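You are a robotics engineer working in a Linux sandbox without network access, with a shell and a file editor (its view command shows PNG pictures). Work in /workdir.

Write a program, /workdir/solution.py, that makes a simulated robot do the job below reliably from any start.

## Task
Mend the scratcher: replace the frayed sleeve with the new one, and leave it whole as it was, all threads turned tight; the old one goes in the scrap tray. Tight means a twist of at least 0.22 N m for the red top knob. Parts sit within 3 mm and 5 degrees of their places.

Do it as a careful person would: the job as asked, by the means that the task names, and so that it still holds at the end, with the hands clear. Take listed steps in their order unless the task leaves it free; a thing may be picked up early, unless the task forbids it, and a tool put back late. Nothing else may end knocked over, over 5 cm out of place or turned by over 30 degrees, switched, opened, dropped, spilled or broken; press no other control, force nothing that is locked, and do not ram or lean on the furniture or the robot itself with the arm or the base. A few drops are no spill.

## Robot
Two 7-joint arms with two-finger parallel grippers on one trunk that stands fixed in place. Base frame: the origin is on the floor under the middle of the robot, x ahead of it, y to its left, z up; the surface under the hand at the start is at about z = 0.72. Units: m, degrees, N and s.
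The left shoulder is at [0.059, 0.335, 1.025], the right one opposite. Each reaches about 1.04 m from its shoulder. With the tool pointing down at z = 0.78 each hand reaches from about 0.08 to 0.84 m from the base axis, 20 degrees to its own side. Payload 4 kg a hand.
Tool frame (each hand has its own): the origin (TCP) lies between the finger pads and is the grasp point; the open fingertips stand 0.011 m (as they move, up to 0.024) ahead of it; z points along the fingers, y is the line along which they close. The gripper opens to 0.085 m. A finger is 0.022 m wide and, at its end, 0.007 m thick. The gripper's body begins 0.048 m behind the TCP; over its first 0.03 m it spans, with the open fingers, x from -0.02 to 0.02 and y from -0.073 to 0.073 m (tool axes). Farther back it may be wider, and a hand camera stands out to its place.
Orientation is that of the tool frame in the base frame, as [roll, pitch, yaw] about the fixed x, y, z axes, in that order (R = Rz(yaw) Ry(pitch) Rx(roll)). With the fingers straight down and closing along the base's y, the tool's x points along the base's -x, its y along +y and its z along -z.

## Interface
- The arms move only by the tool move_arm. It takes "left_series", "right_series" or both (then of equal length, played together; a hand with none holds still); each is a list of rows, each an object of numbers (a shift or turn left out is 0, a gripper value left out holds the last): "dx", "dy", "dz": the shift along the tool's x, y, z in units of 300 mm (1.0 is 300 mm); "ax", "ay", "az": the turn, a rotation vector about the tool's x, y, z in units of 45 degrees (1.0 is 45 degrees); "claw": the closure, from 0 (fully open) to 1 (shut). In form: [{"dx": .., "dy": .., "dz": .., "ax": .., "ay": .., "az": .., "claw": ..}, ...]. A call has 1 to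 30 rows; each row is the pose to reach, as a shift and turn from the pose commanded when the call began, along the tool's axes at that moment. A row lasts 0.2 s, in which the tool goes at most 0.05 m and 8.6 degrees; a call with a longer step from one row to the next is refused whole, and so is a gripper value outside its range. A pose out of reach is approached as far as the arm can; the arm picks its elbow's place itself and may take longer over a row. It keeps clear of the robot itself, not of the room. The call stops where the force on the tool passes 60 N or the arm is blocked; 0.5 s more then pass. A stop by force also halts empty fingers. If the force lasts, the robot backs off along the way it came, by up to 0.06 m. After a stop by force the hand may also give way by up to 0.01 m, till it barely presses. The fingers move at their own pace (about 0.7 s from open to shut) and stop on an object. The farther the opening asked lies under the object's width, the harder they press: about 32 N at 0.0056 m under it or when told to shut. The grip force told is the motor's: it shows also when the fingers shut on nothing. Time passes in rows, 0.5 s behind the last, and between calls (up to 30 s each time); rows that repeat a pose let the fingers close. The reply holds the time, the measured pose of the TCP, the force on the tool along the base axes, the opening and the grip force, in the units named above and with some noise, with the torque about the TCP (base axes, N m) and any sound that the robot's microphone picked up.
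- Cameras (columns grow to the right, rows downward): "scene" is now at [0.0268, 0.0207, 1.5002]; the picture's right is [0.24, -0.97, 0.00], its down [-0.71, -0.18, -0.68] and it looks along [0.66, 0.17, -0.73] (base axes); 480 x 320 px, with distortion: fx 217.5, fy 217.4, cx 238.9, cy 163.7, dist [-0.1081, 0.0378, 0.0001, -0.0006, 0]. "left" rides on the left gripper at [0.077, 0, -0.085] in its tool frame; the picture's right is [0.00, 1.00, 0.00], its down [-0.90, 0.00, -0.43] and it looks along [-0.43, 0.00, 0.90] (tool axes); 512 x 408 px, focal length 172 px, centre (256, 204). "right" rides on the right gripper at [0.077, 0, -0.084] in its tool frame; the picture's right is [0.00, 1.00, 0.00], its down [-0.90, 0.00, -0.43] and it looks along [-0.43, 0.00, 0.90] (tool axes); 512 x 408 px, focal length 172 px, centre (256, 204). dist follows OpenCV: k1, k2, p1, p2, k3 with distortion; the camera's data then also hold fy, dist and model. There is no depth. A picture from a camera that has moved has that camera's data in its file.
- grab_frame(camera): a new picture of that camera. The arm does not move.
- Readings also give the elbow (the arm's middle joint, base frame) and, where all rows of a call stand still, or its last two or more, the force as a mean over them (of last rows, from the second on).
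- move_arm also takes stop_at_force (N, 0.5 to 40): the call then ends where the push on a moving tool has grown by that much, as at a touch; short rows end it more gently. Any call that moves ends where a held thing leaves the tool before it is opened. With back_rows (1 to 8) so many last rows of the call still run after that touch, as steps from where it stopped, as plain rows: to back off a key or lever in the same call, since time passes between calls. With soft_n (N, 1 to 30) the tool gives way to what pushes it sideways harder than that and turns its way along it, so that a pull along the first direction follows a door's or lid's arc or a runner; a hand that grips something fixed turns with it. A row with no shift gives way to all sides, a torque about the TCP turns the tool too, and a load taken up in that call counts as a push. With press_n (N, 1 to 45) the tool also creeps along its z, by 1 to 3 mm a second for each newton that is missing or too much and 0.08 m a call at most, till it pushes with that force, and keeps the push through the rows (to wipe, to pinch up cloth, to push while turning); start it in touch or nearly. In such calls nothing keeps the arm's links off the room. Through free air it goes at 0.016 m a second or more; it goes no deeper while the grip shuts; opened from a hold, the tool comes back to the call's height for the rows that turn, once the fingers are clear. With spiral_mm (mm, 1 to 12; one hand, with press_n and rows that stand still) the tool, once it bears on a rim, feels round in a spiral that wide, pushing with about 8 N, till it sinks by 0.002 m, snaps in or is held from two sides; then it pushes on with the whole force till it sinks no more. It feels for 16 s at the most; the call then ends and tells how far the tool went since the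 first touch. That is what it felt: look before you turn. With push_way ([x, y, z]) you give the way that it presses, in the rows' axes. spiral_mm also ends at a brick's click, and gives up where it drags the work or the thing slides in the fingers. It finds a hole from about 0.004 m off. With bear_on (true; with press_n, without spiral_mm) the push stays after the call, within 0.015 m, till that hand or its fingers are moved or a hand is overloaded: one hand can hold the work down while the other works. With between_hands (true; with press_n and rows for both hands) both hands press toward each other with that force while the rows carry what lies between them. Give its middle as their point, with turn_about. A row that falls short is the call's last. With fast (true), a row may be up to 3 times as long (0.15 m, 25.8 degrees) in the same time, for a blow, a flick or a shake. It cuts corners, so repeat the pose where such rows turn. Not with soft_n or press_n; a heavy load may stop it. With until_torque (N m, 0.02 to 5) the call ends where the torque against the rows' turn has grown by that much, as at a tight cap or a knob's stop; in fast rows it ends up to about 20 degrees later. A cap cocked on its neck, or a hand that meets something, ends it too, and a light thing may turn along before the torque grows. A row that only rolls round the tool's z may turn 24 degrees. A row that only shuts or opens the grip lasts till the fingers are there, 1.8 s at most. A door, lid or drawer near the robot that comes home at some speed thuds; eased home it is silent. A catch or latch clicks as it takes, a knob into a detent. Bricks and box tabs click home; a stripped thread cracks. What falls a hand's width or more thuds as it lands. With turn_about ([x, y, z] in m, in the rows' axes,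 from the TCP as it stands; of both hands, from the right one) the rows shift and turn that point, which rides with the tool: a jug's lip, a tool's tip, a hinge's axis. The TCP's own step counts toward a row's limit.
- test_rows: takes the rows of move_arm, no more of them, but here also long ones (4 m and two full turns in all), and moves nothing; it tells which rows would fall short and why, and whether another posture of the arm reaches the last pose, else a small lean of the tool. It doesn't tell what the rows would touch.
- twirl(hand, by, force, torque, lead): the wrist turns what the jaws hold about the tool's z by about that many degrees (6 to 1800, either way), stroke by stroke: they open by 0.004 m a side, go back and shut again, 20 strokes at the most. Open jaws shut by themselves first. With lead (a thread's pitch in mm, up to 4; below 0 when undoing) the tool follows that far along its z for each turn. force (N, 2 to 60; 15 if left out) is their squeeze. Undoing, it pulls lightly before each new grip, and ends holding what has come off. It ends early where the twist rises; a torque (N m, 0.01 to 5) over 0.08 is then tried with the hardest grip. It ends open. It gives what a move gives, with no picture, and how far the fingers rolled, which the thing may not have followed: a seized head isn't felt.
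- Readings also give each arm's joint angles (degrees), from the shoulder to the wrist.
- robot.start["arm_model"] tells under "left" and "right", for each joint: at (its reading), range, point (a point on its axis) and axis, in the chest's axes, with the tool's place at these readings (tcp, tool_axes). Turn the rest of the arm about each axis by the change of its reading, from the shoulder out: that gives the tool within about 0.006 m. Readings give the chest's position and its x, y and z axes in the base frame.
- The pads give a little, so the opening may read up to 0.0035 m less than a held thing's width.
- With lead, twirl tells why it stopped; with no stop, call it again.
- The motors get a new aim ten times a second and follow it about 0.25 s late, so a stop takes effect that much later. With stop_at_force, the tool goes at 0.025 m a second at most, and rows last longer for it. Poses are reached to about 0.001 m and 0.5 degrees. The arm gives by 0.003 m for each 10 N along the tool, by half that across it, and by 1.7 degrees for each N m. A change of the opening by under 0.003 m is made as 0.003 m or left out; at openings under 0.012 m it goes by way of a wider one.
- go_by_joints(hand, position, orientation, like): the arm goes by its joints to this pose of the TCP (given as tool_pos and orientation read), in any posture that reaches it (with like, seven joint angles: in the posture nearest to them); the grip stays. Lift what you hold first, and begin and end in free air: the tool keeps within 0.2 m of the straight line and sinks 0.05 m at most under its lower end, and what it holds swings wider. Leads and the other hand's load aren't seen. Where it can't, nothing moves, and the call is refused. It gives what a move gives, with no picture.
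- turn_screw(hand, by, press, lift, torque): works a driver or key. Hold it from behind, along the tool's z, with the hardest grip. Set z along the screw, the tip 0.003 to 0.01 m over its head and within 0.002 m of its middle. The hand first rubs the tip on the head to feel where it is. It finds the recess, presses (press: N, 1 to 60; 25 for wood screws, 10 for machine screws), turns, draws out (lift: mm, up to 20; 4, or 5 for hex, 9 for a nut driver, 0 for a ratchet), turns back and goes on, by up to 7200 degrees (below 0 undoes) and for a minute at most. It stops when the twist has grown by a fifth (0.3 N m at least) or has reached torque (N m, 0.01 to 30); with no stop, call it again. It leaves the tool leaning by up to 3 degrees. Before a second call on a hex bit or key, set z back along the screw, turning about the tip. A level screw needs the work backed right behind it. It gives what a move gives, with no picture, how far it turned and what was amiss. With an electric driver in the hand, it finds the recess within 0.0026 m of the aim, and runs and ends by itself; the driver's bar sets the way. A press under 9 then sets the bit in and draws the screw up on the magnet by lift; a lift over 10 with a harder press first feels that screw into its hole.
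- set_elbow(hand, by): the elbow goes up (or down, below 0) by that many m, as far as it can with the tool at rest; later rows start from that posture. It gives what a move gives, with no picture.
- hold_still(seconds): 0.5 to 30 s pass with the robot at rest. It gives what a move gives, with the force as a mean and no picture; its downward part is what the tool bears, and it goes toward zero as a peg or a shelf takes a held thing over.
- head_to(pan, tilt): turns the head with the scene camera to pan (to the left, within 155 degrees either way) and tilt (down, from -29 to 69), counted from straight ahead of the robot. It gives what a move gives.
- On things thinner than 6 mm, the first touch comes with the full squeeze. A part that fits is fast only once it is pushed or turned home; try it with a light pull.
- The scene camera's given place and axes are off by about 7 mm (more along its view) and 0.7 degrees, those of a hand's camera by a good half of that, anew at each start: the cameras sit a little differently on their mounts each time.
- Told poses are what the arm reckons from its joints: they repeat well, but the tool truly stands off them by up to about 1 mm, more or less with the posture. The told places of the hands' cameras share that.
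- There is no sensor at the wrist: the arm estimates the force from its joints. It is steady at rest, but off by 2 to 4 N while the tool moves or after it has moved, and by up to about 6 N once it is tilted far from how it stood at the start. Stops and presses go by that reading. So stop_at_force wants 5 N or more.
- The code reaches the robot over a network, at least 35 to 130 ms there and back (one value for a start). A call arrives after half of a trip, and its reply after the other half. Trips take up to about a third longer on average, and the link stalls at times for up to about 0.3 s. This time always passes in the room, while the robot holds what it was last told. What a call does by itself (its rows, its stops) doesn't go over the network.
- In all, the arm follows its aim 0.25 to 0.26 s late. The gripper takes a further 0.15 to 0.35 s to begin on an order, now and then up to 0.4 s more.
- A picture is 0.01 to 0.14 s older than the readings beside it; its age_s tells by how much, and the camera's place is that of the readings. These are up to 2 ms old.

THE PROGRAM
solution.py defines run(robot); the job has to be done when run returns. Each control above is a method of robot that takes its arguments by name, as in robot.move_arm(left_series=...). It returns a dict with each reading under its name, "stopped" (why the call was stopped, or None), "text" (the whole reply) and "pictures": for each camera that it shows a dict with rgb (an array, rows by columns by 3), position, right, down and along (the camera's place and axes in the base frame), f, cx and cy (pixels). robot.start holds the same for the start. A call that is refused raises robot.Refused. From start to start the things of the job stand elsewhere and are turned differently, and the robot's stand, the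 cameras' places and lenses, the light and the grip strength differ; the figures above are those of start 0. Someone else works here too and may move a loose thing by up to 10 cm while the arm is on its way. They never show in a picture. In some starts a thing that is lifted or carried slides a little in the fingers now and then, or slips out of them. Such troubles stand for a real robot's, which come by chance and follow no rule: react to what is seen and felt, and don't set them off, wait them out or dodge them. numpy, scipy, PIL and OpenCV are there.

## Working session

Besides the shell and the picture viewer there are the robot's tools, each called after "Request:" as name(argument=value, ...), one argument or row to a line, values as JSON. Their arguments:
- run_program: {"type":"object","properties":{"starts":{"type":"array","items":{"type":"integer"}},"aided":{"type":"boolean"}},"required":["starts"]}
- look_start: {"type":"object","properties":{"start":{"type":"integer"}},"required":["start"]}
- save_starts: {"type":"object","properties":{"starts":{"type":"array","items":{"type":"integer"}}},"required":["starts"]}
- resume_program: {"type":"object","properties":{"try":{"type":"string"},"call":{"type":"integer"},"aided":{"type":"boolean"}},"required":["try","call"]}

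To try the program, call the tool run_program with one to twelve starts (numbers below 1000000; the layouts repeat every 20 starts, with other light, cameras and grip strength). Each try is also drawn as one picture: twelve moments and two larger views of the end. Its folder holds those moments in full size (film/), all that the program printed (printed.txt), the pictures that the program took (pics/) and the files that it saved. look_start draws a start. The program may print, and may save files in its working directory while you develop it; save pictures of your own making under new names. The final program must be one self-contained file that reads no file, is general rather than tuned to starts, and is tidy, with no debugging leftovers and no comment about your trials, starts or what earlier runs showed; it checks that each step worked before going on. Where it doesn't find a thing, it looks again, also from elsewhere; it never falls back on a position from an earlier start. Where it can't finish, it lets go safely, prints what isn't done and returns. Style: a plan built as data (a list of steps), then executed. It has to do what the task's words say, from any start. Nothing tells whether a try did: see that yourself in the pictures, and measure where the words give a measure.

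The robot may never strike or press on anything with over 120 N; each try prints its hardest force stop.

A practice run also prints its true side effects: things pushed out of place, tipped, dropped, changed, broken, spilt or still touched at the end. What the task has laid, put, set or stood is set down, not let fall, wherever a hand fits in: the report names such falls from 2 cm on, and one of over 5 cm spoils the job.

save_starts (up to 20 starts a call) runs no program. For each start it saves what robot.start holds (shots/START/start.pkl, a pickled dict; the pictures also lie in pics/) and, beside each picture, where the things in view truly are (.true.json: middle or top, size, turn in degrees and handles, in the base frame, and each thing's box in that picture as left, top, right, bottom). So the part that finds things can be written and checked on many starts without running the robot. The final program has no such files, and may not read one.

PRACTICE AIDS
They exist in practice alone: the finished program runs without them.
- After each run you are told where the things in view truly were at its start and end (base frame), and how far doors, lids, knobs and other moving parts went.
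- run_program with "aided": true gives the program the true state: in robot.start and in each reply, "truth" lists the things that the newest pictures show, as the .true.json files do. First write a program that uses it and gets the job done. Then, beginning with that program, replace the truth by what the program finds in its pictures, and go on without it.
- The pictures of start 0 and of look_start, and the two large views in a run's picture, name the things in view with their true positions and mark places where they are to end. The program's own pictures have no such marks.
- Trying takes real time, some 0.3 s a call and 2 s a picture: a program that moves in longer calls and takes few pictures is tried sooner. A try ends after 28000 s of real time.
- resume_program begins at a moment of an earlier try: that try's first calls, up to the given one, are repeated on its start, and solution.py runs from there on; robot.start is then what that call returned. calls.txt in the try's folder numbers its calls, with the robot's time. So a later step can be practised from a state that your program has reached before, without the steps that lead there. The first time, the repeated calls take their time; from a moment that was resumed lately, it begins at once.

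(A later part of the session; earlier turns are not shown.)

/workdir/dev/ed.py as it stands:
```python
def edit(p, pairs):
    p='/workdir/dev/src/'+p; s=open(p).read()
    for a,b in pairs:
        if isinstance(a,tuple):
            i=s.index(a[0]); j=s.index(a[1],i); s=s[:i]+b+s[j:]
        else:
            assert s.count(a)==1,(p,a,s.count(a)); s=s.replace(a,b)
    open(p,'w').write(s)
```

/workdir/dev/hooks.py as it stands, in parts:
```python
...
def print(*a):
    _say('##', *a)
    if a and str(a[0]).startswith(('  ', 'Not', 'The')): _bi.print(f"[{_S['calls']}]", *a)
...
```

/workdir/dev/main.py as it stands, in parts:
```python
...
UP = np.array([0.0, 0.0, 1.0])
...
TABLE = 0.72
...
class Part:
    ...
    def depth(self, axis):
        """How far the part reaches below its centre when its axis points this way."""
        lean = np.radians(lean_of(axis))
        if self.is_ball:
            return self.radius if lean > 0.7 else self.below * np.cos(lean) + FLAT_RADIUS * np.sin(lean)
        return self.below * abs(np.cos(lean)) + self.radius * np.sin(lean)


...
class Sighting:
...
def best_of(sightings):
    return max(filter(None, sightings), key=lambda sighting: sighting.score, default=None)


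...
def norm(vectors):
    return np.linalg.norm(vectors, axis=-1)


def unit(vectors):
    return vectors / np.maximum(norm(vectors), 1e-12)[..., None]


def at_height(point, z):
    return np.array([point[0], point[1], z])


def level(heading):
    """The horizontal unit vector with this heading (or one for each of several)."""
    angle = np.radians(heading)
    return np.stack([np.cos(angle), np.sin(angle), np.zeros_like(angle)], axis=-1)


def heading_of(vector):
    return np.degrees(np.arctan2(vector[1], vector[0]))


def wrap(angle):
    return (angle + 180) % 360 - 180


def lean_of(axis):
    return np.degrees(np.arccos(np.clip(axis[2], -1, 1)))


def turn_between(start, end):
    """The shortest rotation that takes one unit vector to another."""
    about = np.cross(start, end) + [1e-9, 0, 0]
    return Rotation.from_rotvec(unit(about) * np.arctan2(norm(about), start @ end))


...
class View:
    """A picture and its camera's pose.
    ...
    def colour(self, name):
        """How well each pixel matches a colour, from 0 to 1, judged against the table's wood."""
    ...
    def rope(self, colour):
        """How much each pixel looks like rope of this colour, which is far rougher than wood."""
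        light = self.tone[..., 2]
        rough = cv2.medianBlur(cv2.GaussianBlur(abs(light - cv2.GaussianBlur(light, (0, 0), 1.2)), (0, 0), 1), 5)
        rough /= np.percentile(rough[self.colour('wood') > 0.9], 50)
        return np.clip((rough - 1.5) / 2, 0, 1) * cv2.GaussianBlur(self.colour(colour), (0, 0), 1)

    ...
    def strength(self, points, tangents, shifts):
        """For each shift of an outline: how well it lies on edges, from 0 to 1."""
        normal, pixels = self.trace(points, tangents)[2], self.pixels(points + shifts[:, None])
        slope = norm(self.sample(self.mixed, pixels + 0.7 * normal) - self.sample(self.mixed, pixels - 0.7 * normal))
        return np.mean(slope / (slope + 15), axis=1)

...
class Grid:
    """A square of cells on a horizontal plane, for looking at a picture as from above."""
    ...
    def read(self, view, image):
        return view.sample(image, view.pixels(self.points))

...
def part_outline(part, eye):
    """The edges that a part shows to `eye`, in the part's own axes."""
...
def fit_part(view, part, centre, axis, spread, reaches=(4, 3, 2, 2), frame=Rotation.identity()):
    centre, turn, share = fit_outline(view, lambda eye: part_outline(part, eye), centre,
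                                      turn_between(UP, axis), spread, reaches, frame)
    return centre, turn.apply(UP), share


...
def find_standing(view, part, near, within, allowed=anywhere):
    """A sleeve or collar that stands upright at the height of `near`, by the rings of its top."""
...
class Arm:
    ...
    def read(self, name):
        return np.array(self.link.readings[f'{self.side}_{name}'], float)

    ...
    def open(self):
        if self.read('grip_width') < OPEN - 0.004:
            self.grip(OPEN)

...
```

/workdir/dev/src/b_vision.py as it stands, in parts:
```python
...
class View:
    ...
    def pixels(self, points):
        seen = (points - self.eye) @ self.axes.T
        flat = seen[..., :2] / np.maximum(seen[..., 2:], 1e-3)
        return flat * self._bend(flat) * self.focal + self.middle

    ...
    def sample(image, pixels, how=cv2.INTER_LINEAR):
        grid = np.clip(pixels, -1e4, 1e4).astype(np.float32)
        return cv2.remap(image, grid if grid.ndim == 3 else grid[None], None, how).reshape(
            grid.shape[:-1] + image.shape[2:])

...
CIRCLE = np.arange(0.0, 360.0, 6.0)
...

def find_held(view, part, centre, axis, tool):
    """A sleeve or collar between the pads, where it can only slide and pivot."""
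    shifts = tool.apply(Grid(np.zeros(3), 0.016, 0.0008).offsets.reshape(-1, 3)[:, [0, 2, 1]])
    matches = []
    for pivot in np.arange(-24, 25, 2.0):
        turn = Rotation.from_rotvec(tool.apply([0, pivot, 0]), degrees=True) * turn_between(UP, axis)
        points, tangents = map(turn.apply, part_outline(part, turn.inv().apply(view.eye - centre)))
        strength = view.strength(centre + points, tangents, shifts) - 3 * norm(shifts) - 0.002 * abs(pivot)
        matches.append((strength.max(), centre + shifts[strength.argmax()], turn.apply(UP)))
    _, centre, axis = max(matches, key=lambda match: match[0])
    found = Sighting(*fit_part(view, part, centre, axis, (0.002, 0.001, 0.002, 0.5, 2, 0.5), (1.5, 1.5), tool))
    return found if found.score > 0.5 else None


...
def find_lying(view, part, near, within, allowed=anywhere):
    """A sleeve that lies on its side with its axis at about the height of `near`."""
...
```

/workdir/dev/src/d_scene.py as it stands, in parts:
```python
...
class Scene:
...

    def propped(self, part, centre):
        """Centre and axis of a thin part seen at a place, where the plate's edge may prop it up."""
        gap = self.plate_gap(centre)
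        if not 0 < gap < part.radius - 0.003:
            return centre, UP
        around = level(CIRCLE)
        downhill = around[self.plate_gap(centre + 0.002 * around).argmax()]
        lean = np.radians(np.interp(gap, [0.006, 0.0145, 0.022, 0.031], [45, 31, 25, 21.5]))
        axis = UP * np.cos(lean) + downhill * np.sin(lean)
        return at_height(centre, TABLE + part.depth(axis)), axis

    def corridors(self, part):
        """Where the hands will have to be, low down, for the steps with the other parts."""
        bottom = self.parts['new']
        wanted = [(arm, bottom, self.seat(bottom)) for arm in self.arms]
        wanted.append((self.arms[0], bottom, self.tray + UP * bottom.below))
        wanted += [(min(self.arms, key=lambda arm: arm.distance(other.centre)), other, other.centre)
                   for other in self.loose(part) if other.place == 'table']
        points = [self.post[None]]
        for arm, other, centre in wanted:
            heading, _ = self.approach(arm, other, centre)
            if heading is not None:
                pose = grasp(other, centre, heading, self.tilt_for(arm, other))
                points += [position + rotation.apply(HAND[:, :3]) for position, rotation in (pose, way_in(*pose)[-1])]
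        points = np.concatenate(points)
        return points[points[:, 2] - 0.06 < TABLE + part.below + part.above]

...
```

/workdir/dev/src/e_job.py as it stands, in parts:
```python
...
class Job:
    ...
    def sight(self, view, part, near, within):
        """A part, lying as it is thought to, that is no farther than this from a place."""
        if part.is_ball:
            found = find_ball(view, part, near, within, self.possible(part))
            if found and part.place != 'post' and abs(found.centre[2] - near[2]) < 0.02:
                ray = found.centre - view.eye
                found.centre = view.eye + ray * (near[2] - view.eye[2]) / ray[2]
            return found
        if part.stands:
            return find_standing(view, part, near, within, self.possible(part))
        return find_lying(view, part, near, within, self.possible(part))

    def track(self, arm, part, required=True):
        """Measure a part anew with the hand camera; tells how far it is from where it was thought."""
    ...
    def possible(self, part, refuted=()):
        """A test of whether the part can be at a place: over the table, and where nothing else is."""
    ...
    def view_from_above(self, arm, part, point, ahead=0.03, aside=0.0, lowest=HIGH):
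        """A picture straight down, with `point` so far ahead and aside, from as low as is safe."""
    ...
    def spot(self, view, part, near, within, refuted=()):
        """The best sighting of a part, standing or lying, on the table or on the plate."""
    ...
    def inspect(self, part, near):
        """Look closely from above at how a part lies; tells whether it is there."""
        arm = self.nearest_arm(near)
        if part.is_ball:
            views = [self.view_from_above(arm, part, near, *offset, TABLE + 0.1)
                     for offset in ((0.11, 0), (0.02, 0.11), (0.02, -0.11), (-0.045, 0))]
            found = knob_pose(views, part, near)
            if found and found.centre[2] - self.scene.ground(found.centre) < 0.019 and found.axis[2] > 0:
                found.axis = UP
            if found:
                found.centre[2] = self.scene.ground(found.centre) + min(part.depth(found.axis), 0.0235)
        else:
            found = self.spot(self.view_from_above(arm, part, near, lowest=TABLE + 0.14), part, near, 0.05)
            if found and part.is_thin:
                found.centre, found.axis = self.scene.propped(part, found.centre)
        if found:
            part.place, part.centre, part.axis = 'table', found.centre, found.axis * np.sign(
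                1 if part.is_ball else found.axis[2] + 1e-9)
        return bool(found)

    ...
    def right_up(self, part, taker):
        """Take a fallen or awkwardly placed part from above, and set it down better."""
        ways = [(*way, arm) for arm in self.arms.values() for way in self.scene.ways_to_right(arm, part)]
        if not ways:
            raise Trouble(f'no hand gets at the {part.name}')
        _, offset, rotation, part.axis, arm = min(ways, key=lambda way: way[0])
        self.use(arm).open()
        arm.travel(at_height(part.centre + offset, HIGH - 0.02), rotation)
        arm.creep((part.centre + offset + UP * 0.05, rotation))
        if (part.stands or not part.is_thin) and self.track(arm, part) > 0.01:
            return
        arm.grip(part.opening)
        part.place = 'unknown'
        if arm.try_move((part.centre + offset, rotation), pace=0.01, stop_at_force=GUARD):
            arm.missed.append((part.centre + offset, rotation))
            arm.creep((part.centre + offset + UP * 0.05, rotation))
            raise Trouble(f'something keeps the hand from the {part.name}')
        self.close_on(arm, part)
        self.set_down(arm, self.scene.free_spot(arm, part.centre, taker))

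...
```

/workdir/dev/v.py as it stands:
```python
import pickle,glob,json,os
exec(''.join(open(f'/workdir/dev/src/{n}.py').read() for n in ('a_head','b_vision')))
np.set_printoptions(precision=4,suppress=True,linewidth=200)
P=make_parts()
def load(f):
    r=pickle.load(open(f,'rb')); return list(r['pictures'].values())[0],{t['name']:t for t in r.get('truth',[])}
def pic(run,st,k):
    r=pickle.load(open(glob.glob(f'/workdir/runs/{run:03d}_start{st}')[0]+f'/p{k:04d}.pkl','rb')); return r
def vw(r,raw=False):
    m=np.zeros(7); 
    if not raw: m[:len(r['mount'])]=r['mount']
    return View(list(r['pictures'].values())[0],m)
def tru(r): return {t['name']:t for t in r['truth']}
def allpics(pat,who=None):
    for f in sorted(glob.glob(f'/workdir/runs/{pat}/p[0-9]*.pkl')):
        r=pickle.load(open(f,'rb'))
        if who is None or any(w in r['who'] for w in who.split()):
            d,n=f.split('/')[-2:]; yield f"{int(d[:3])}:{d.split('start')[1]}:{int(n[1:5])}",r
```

View /workdir/pics/a.png

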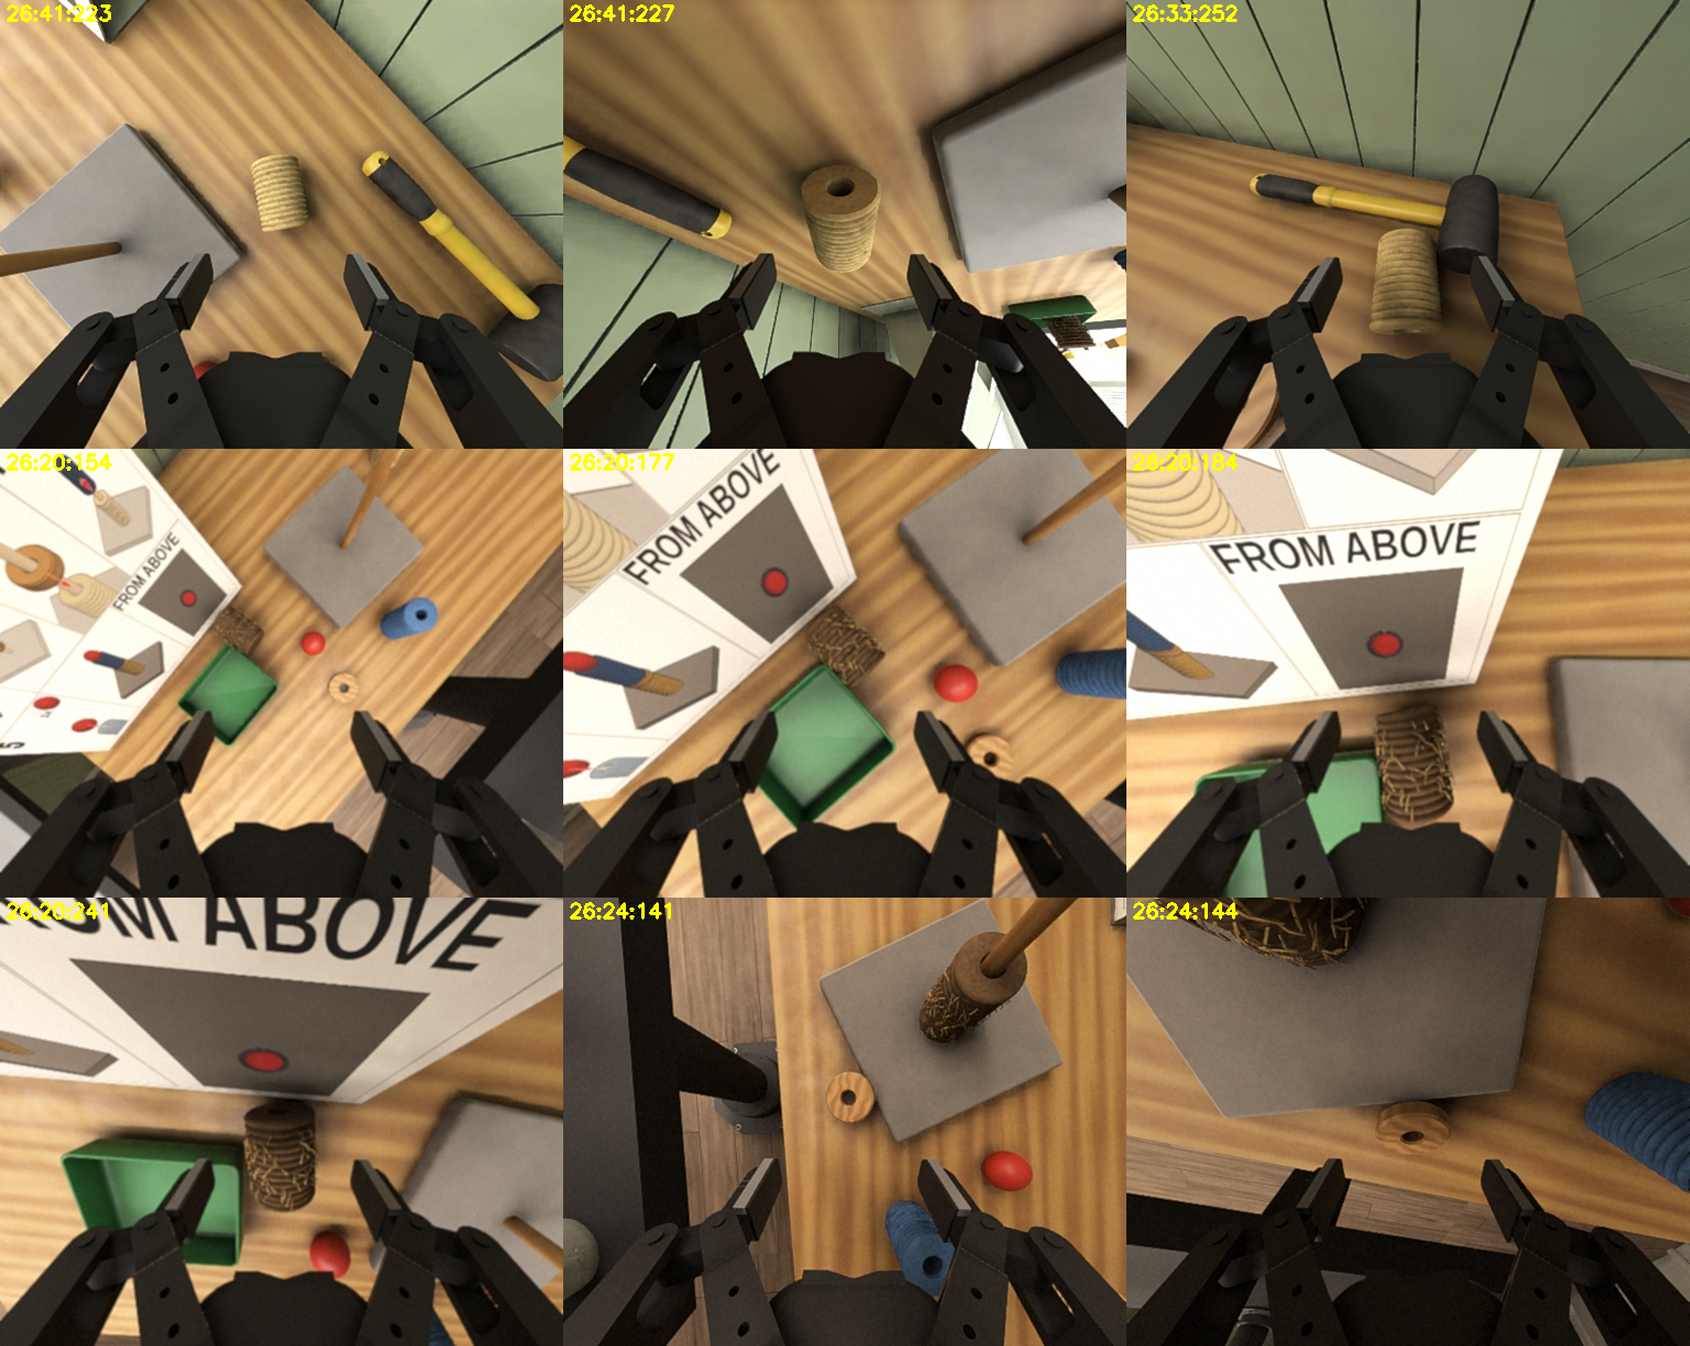

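```bash
cd /workdir && cat dev/ev_lying.py | head -60; cat > dev/ev_lean.py <<'EOF'
exec(open('/workdir/dev/v.py').read())
part=P['collar']; part.place='unknown'
def find_leaning(view, part, seen, ground):
    """A thin part seen at a place: flat, or propped up on something."""
    shifts = Grid(np.zeros(3), 0.006, 0.001).offsets.reshape(-1, 3)
    ray, matches = seen + UP * part.above - view.eye, []
    for lean in (0, 24, 33, 45):
        for downhill in level(np.arange(0, 360, 20.0 if lean else 360)):
            axis = UP * np.cos(np.radians(lean)) + downhill * np.sin(np.radians(lean))
            top = view.eye + ray * (ground + part.depth(axis) + part.above * axis[2] - view.eye[2]) / ray[2]
            centre, turn = top - axis * part.above, turn_between(UP, axis)
            points, tangents = map(turn.apply, part_outline(part, turn.inv().apply(view.eye - centre)))
            match = view.strength(centre + points, tangents, shifts)
            matches.append(Sighting(centre + shifts[match.argmax()], axis, match.max()))
    return matches
for n,r in allpics('02[2-6]_*','inspect'):
    T=tru(r).get('wooden collar')
    if not T or 'centre' not in T or r['parts']['collar'][0] not in('unknown','table'): continue
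    v=vw(r); c=np.array(T['centre'])
    if norm((c-v.eye)[:2])>0.12 or c[2]>0.745: continue
    f=find_standing(v,part,at_height(c,TABLE+part.below),0.03)
    if not f: print(n,'none',T['tilt']); continue
    m=find_leaning(v,part,f.centre,TABLE); b=best_of(m[1:]); fl=m[0]
    c1,a1,s1=fit_part(v,part,b.centre,b.axis,(0.002,0.002,0.002,5,5,0),(1.5,1.5))
    d=c-r['post']
    print(n,'tilt',T['tilt'],f'h {v.eye[2]-TABLE:.2f} std {f.score:.2f} flat {fl.score:.3f} lean {b.score:.3f} {lean_of(b.axis):.0f} hd {heading_of(b.axis):.0f} (post hd {heading_of(d):.0f})',np.round((b.centre-c)*1e3,1),f'fit {lean_of(a1):.0f} {heading_of(a1):.0f} {s1:.2f}')
EOF
python3 dev/ev_lean.py
```

```text
exec(open('/workdir/dev/v.py').read())
import sys
from multiprocessing import Pool
N={'new':'new sleeve','blue':'blue sleeve','frayed':'frayed sleeve'}
def one(kr):
    k,r=kr; T=tru(r); out=[]
    if 'scene' in r['pictures']: return out
    v=vw(r); post=np.array(T['scratcher base']['centre']) if 'scratcher base' in T else r['post']
    for n in N:
        t=T.get(N[n]); part=P[n]
        if not t: continue
        c=np.array(t['centre']); px=v.pixels(c)
        vis=20<px[0]<492 and 20<px[1]<390 and v.sample(v.clear,px[None])[0]>0.9 and not (px[1]>225 and px[0] not in range(190,320)) and c[2]>0.7
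        near=at_height(v.eye,TABLE+0.028)
        f=find_lying(v,part,near,0.33,lambda p:(p[...,0]>0.25)&(p[...,0]<0.88)&(abs(p[...,1])<0.6)&(norm((p-post)[...,:2])>0.03))
        ob=np.degrees(np.arctan2(norm((c-v.eye)[:2]),v.eye[2]-c[2]))
        out.append((k,n,vis,t['tilt'],round(ob),round(v.eye[2],2),None if not f else (np.round((f.centre-c)*1e3,1),round(wrap(2*(heading_of(f.axis)-t["yaw"]-90))/2),np.round(getattr(f,'extra',f.score),2))))
    return out
with Pool(8) as p: R=sum(p.map(one,list(allpics(sys.argv[1],sys.argv[2]))),[])
pickle.dump(R,open('/tmp/R.pkl','wb'))
for x in R:
    if x[2] or x[-1]: print(*x[:-1],*(x[-1] or ['NONE']))
25:24:141 tilt 31 h 0.25 std 0.48 flat 0.598 lean 0.640 24 hd -160 (post hd -139) [-1.  -0.9 -1.5] fit 25 -158 0.67
25:26:155 tilt 0 h 0.24 std 0.53 flat 0.604 lean 0.515 24 hd 180 (post hd -39) [-1.1 -0.6 11.5] fit 23 -174 0.47
25:26:169 tilt 0 h 0.24 std 0.51 flat 0.611 lean 0.517 24 hd -160 (post hd -39) [-1.2 -0.4 11.5] fit 21 -159 0.37
25:26:183 tilt 0 h 0.24 std 0.51 flat 0.610 lean 0.515 24 hd -160 (post hd -39) [-1.8 -0.6 11.5] fit 20 -156 0.46
25:26:199 tilt 0 h 0.24 std 0.54 flat 0.604 lean 0.518 24 hd -160 (post hd -39) [-0.3 -0.9 11.5] fit 26 -155 0.47
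25:27:231 tilt 0 h 0.26 std 0.47 flat 0.574 lean 0.499 24 hd -160 (post hd -74) [-3.   0.6 11.5] fit 26 -151 0.50
25:28:130 tilt 0 h 0.26 std 0.53 flat 0.607 lean 0.514 24 hd -160 (post hd -76) [-2.4  1.4 11.5] fit 22 -151 0.46
25:28:202 tilt 0 h 0.26 std 0.53 flat 0.593 lean 0.543 24 hd -140 (post hd -73) [-2.9  0.7 11.5] fit 25 -139 0.42
25:29:139 tilt 0 h 0.25 std 0.45 flat 0.546 lean 0.491 24 hd 100 (post hd 156) [-0.2  0.8 11.5] fit 23 100 0.48
25:33:146 tilt 32 h 0.25 std 0.45 flat 0.568 lean 0.623 24 hd -80 (post hd -58) [-0.1  0.9 -2.5] fit 24 -81 0.78
26:22:162 tilt 0 h 0.25 std 0.51 flat 0.620 lean 0.531 24 hd -120 (post hd -133) [-0.5 -0.4 11.5] fit 24 -116 0.42
26:22:234 tilt 0 h 0.25 std 0.58 flat 0.619 lean 0.517 24 hd -160 (post hd -134) [ 0.9  0.7 11.5] fit 26 -157 0.43
26:24:141 tilt 24 h 0.25 std 0.58 flat 0.625 lean 0.652 24 hd -160 (post hd -144) [-0.5 -0.6  0.5] fit 24 -155 0.66
26:24:150 tilt 24 h 0.25 std 0.54 flat 0.626 lean 0.646 24 hd -160 (post hd -144) [-0.8 -0.5  0.5] fit 24 -156 0.67
26:24:159 tilt 24 h 0.25 std 0.55 flat 0.628 lean 0.653 24 hd -160 (post hd -144) [-0.6 -0.3  0.5] fit 23 -155 0.63
26:24:168 tilt 24 h 0.24 std 0.53 flat 0.623 lean 0.652 24 hd -160 (post hd -144) [-0.8 -0.6  0.5] fit 24 -154 0.65
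26:26:139 tilt 0 h 0.24 std 0.45 flat 0.589 lean 0.514 24 hd 180 (post hd -43) [-0.8 -0.4 11.5] fit 23 -178 0.46
26:32:158 tilt 0 h 0.28 std 0.47 flat 0.617 lean 0.523 24 hd -140 (post hd 76) [ 1.5 -0.1 11.5] fit 25 -135 0.50
26:47:189 tilt 0 h 0.24 std 0.60 flat 0.562 lean 0.508 24 hd 100 (post hd 136) [-0.6  0.4 11.5] fit 22 98 0.44
26:47:211 tilt 0 h 0.24 std 0.57 flat 0.537 lean 0.490 24 hd 80 (post hd 136) [ 0.4  2.  11.5] fit 26 79 0.43
26:47:258 tilt 0 h 0.24 std 0.47 flat 0.547 lean 0.475 24 hd 60 (post hd 136) [ 1.  -0.4 11.5] fit 20 57 0.36
```

```bash
cd /workdir && cat > /tmp/e3.py <<'EOF'
exec(open('dev/ed.py').read())
edit('d_scene.py',[(("    def propped(self","    def corridors"),"")])
edit('b_vision.py',[
("def find_held(view",'''def fit_leaning(view, part, flat):
    """A thin part that was seen as if it lay flat: does it, or does something prop it up?"""
    shifts, matches = Grid(np.zeros(3), 0.006, 0.001).offsets.reshape(-1, 3), []
    ground, ray = flat[2] - part.below, flat + UP * part.above - view.eye
    for axis in [UP, *(unit(UP + slope * downhill) for slope in (0.45, 0.65, 1) for downhill in level(CIRCLE[::3]))]:
        top = view.eye + ray * (ground + part.depth(axis) + part.above * axis[2] - view.eye[2]) / ray[2]
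        centre, turn = top - axis * part.above, turn_between(UP, axis)
        points, tangents = map(turn.apply, part_outline(part, turn.inv().apply(view.eye - centre)))
        match = view.strength(centre + points, tangents, shifts)
        matches.append(Sighting(centre + shifts[match.argmax()], axis, match.max()))
    return best_of(matches)


def find_held(view'''),
])
edit('e_job.py',[
("""            found = self.spot(self.view_from_above(arm, part, near, lowest=TABLE + 0.14), part, near, 0.05)
            if found and part.is_thin:
                found.centre, found.axis = self.scene.propped(part, found.centre)
""","""            view = self.view_from_above(arm, part, near, lowest=TABLE + 0.14)
            found = self.spot(view, part, near, 0.05)
            if found and part.is_thin:
                found = fit_leaning(view, part, found.centre)
"""),
("        if (part.stands or not part.is_thin) and self.track(arm, part) > 0.01:","        if (part.stands or part.is_ball) and self.track(arm, part) > 0.01:"),
("""        if part.stands:
            return find_standing(view, part, near, within, self.possible(part))
        return find_lying(view, part, near, within, self.possible(part))
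""","""        return find_standing(view, part, near, within, self.possible(part))
"""),
])
EOF
python3 /tmp/e3.py; cat > dev/ev_lying2.py <<'EOF'
exec(open('/workdir/dev/v.py').read())
import sys
from multiprocessing import Pool
if len(sys.argv)>1: exec(open(sys.argv[1]).read())
N={'new':'new sleeve','blue':'blue sleeve','frayed':'frayed sleeve'}
def one(kr):
    k,r=kr; T=tru(r); out=[]
    if 'scene' in r['pictures'] or 'scratcher base' not in T or 'see_plate' in r['who']: return out
    v=vw(r); post=np.array(T['scratcher base']['centre'])
    for n in N:
        t=T.get(N[n]); part=P[n]
        if r['parts'][n][0] not in ('unknown',) and not (t and 80<t['tilt']<100): continue
        c=np.array(t['centre']) if t else np.zeros(3); px=v.pixels(c)
        vis=bool(t) and 20<px[0]<492 and 20<px[1]<390 and v.sample(v.clear,px[None])[0]>0.9 and not (px[1]>225 and not 190<px[0]<320) and 0.74<c[2]<0.752 and norm((c-v.eye)[:2])<0.3 and 80<t['tilt']<100
        near=at_height(v.eye,TABLE+0.028)
        f=find_lying(v,part,near,0.33,lambda p:(p[...,0]>0.25)&(p[...,0]<0.92)&(abs(p[...,1])<0.6)&(norm((p-post)[...,:2])>0.03))
        ob=np.degrees(np.arctan2(norm((c-v.eye)[:2]),v.eye[2]-c[2]))
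        out.append((k,n,vis,t and t['tilt'],round(ob),'inspect' in r['who'],None if not f else (round(norm((f.centre-c)[:2])*1e3,1),round(wrap(2*(heading_of(f.axis)-(t["yaw"] if t else 0)-90))/2),round(float(f.score),2))))
    return out
with Pool(8) as p: R=sum(p.map(one,list(allpics('02[2-6]_*','search inspect'))),[])
for n in N:
    X=[x for x in R if x[1]==n]; V=[x for x in X if x[2]]
    good=[x for x in V if x[-1] and x[-1][0]<6 and abs(x[-1][1])<12]
    print(n,len(X),'visible',len(V),'good',len(good),'scores',np.percentile([x[-1][2] for x in good],[0,10,50,90]))
    print('  missed',[(x[0],x[4],'I'*x[5]) for x in V if not x[-1]])
    print('  wrong',[(x[0],x[4],'I'*x[5],x[-1]) for x in V if x[-1] and x not in good])
    F=[x for x in X if not x[2] and x[-1] and x[-1][0]>30]
    print('  false',len(F),sorted([(x[-1][2],x[0]) for x in F])[::-1][:10])
    print('  on standing',[(x[0],'I'*x[5],x[-1][2]) for x in X if x[-1] and x[-1][0]<30 and not 60<x[3]<120])
EOF
time python3 dev/ev_lying2.py 2>&1 | sed 's/np.float64//g'
```

```text
new 102 visible 15 good 14 scores [0.31  0.355 0.41  0.457]
  missed [('26:26:239', 39, 'I')]
  wrong []
  false 1 [(0.35, '22:10:101')]
  on standing [('23:11:213', '', 0.35), ('23:15:35', '', 0.3), ('25:32:43', '', 0.31), ('25:33:43', '', 0.32), ('26:32:43', '', 0.32), ('26:32:235', '', 0.35), ('26:45:195', '', 0.34)]
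blue 134 visible 20 good 18 scores [0.45  0.526 0.6   0.67 ]
  missed [('23:14:221', 10, ''), ('23:14:223', 27, '')]
  wrong []
  false 0 []
  on standing [('25:25:289', '', 0.35), ('25:33:109', '', 0.32)]
frayed 45 visible 27 good 17 scores [0.32  0.354 0.45  0.504]
  missed [('25:20:165', 19, ''), ('26:20:154', 17, ''), ('26:20:156', 15, ''), ('26:20:188', 10, ''), ('26:20:204', 12, ''), ('26:20:229', 18, '')]
  wrong [('25:29:170', 34, '', ((7.4), 2, 0.44)), ('26:20:192', 15, '', ((16.4), 87, 0.34)), ('26:20:206', 15, '', ((14.6), -89, 0.33)), ('26:20:233', 17, '', ((26.7), 85, 0.32))]
  false 1 [(0.36, '26:20:166')]
  on standing []
real	1m34.154s
user	2m49.720s
sys	0m2.228s
```

```bash
cd /workdir && cat > /tmp/m.py <<'EOF'
exec(open('/workdir/dev/v.py').read())
rows=[]
for run,st,k,col in ((26,20,154,'brown'),(26,20,192,'brown'),(25,20,165,'brown'),(23,14,221,'blue')):
    r=pic(run,st,k); v=vw(r); print(v.wood)
    g=lambda m: np.dstack([np.clip(m*255,0,255).astype(np.uint8)]*3)
    rows.append(np.hstack([v.picture['rgb'][...,::-1],g(v.colour(col)),g(v.rope(col))]))
cv2.imwrite('pics/a.png',cv2.resize(np.vstack(rows),None,fx=0.9,fy=0.9,interpolation=cv2.INTER_AREA))
EOF
python3 /tmp/m.py
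```

```text
[0.2751 0.7489 5.0548]
[0.2855 0.7578 5.0427]
[0.2767 0.7504 5.0256]
[0.2138 0.6424 4.8298]
```

View /workdir/pics/a.png

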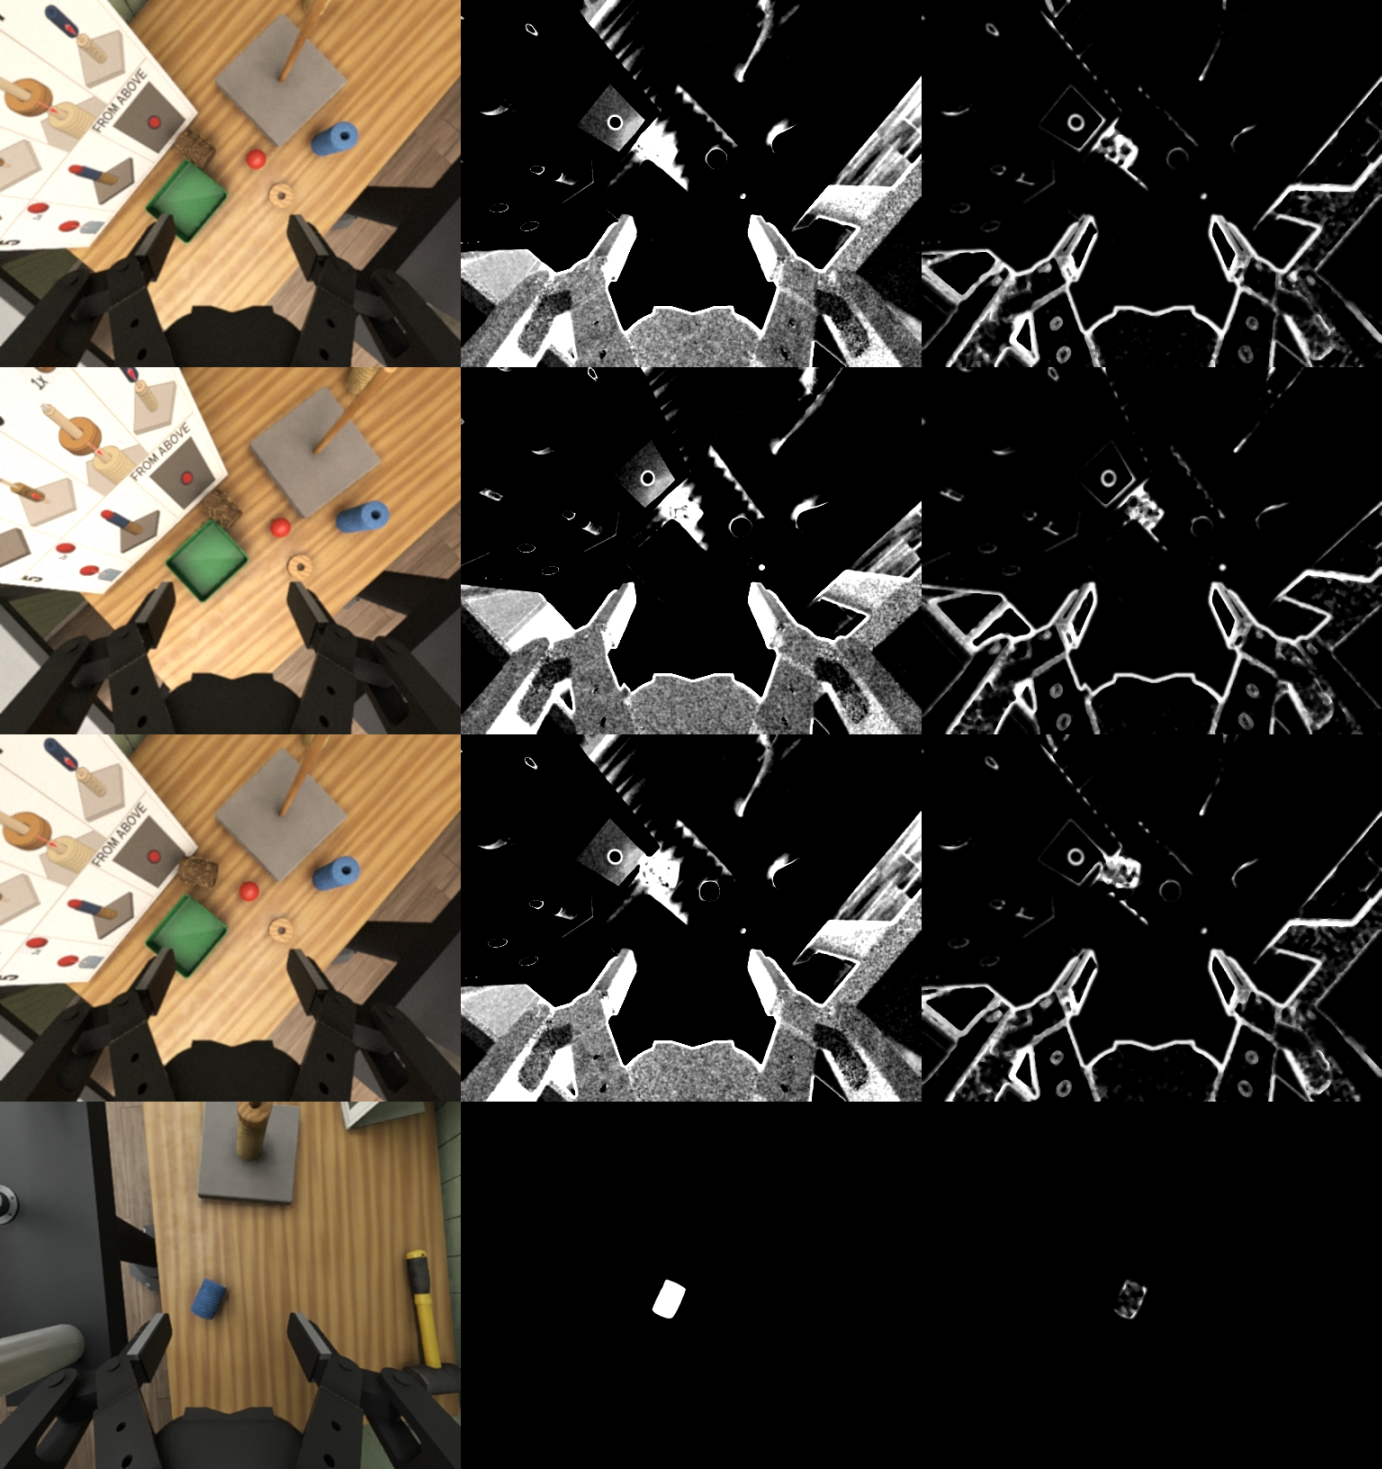

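```bash
cd /workdir && cat > /tmp/v1.py <<'EOF'
def rope(self, colour):
    light = self.tone[..., 2]
    rough = cv2.medianBlur(cv2.GaussianBlur(abs(light - cv2.GaussianBlur(light, (0, 0), 1.2)), (0, 0), 1), 5)
    rough /= np.percentile(rough[self.colour('wood') > 0.9], 50)
    least = {'blue': 1.0, 'brown': 0.35, 'beige': 0.0}[colour]
    return np.clip((rough - 1.4) / 1.4, least, 1) * cv2.GaussianBlur(self.colour(colour), (0, 0), 1)
View.rope=rope
EOF
time python3 dev/ev_lying2.py /tmp/v1.py 2>&1 | sed 's/np.float64//g'
```

```text
new 102 visible 15 good 14 scores [0.32  0.393 0.42  0.46 ]
  missed [('26:26:239', 39, 'I')]
  wrong []
  false 9 [(0.37, '22:10:101'), (0.36, '22:10:99'), (0.35, '25:25:37'), (0.33, '25:25:35'), (0.33, '23:9:37'), (0.33, '23:10:35'), (0.31, '26:45:37'), (0.31, '26:26:45'), (0.31, '23:6:45')]
  on standing [('22:13:103', '', 0.32), ('23:11:213', '', 0.36), ('23:15:35', '', 0.32), ('23:18:35', '', 0.33), ('25:24:41', '', 0.3), ('25:32:43', '', 0.32), ('26:24:41', '', 0.3), ('26:32:43', '', 0.33), ('26:32:235', '', 0.37), ('26:33:43', '', 0.31), ('26:45:195', '', 0.35)]
blue 134 visible 20 good 20 scores [0.51  0.55  0.615 0.67 ]
  missed []
  wrong []
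  false 0 []
  on standing [('22:13:134', '', 0.43), ('25:20:100', '', 0.4), ('25:24:106', '', 0.38), ('25:25:289', '', 0.42), ('25:26:132', '', 0.45), ('25:33:109', '', 0.42), ('26:20:100', '', 0.42), ('26:24:106', '', 0.39), ('26:47:351', '', 0.43)]
frayed 45 visible 27 good 17 scores [0.33 0.35 0.45 0.5 ]
  missed [('26:20:154', 17, '')]
  wrong [('25:20:165', 19, '', ((9.4), 4, 0.32)), ('25:29:170', 34, '', ((6.9), 2, 0.44)), ('26:20:156', 15, '', ((10.4), -89, 0.31)), ('26:20:188', 10, '', ((15.2), -89, 0.33)), ('26:20:192', 15, '', ((36.6), 87, 0.36)), ('26:20:204', 12, '', ((8.8), -83, 0.31)), ('26:20:206', 15, '', ((18.3), 86, 0.35)), ('26:20:229', 18, '', ((27.3), 80, 0.33)), ('26:20:233', 17, '', ((12.5), -88, 0.32))]
  false 1 [(0.39, '26:47:209')]
  on standing []
real	1m55.841s
user	3m34.346s
sys	0m2.777s
```

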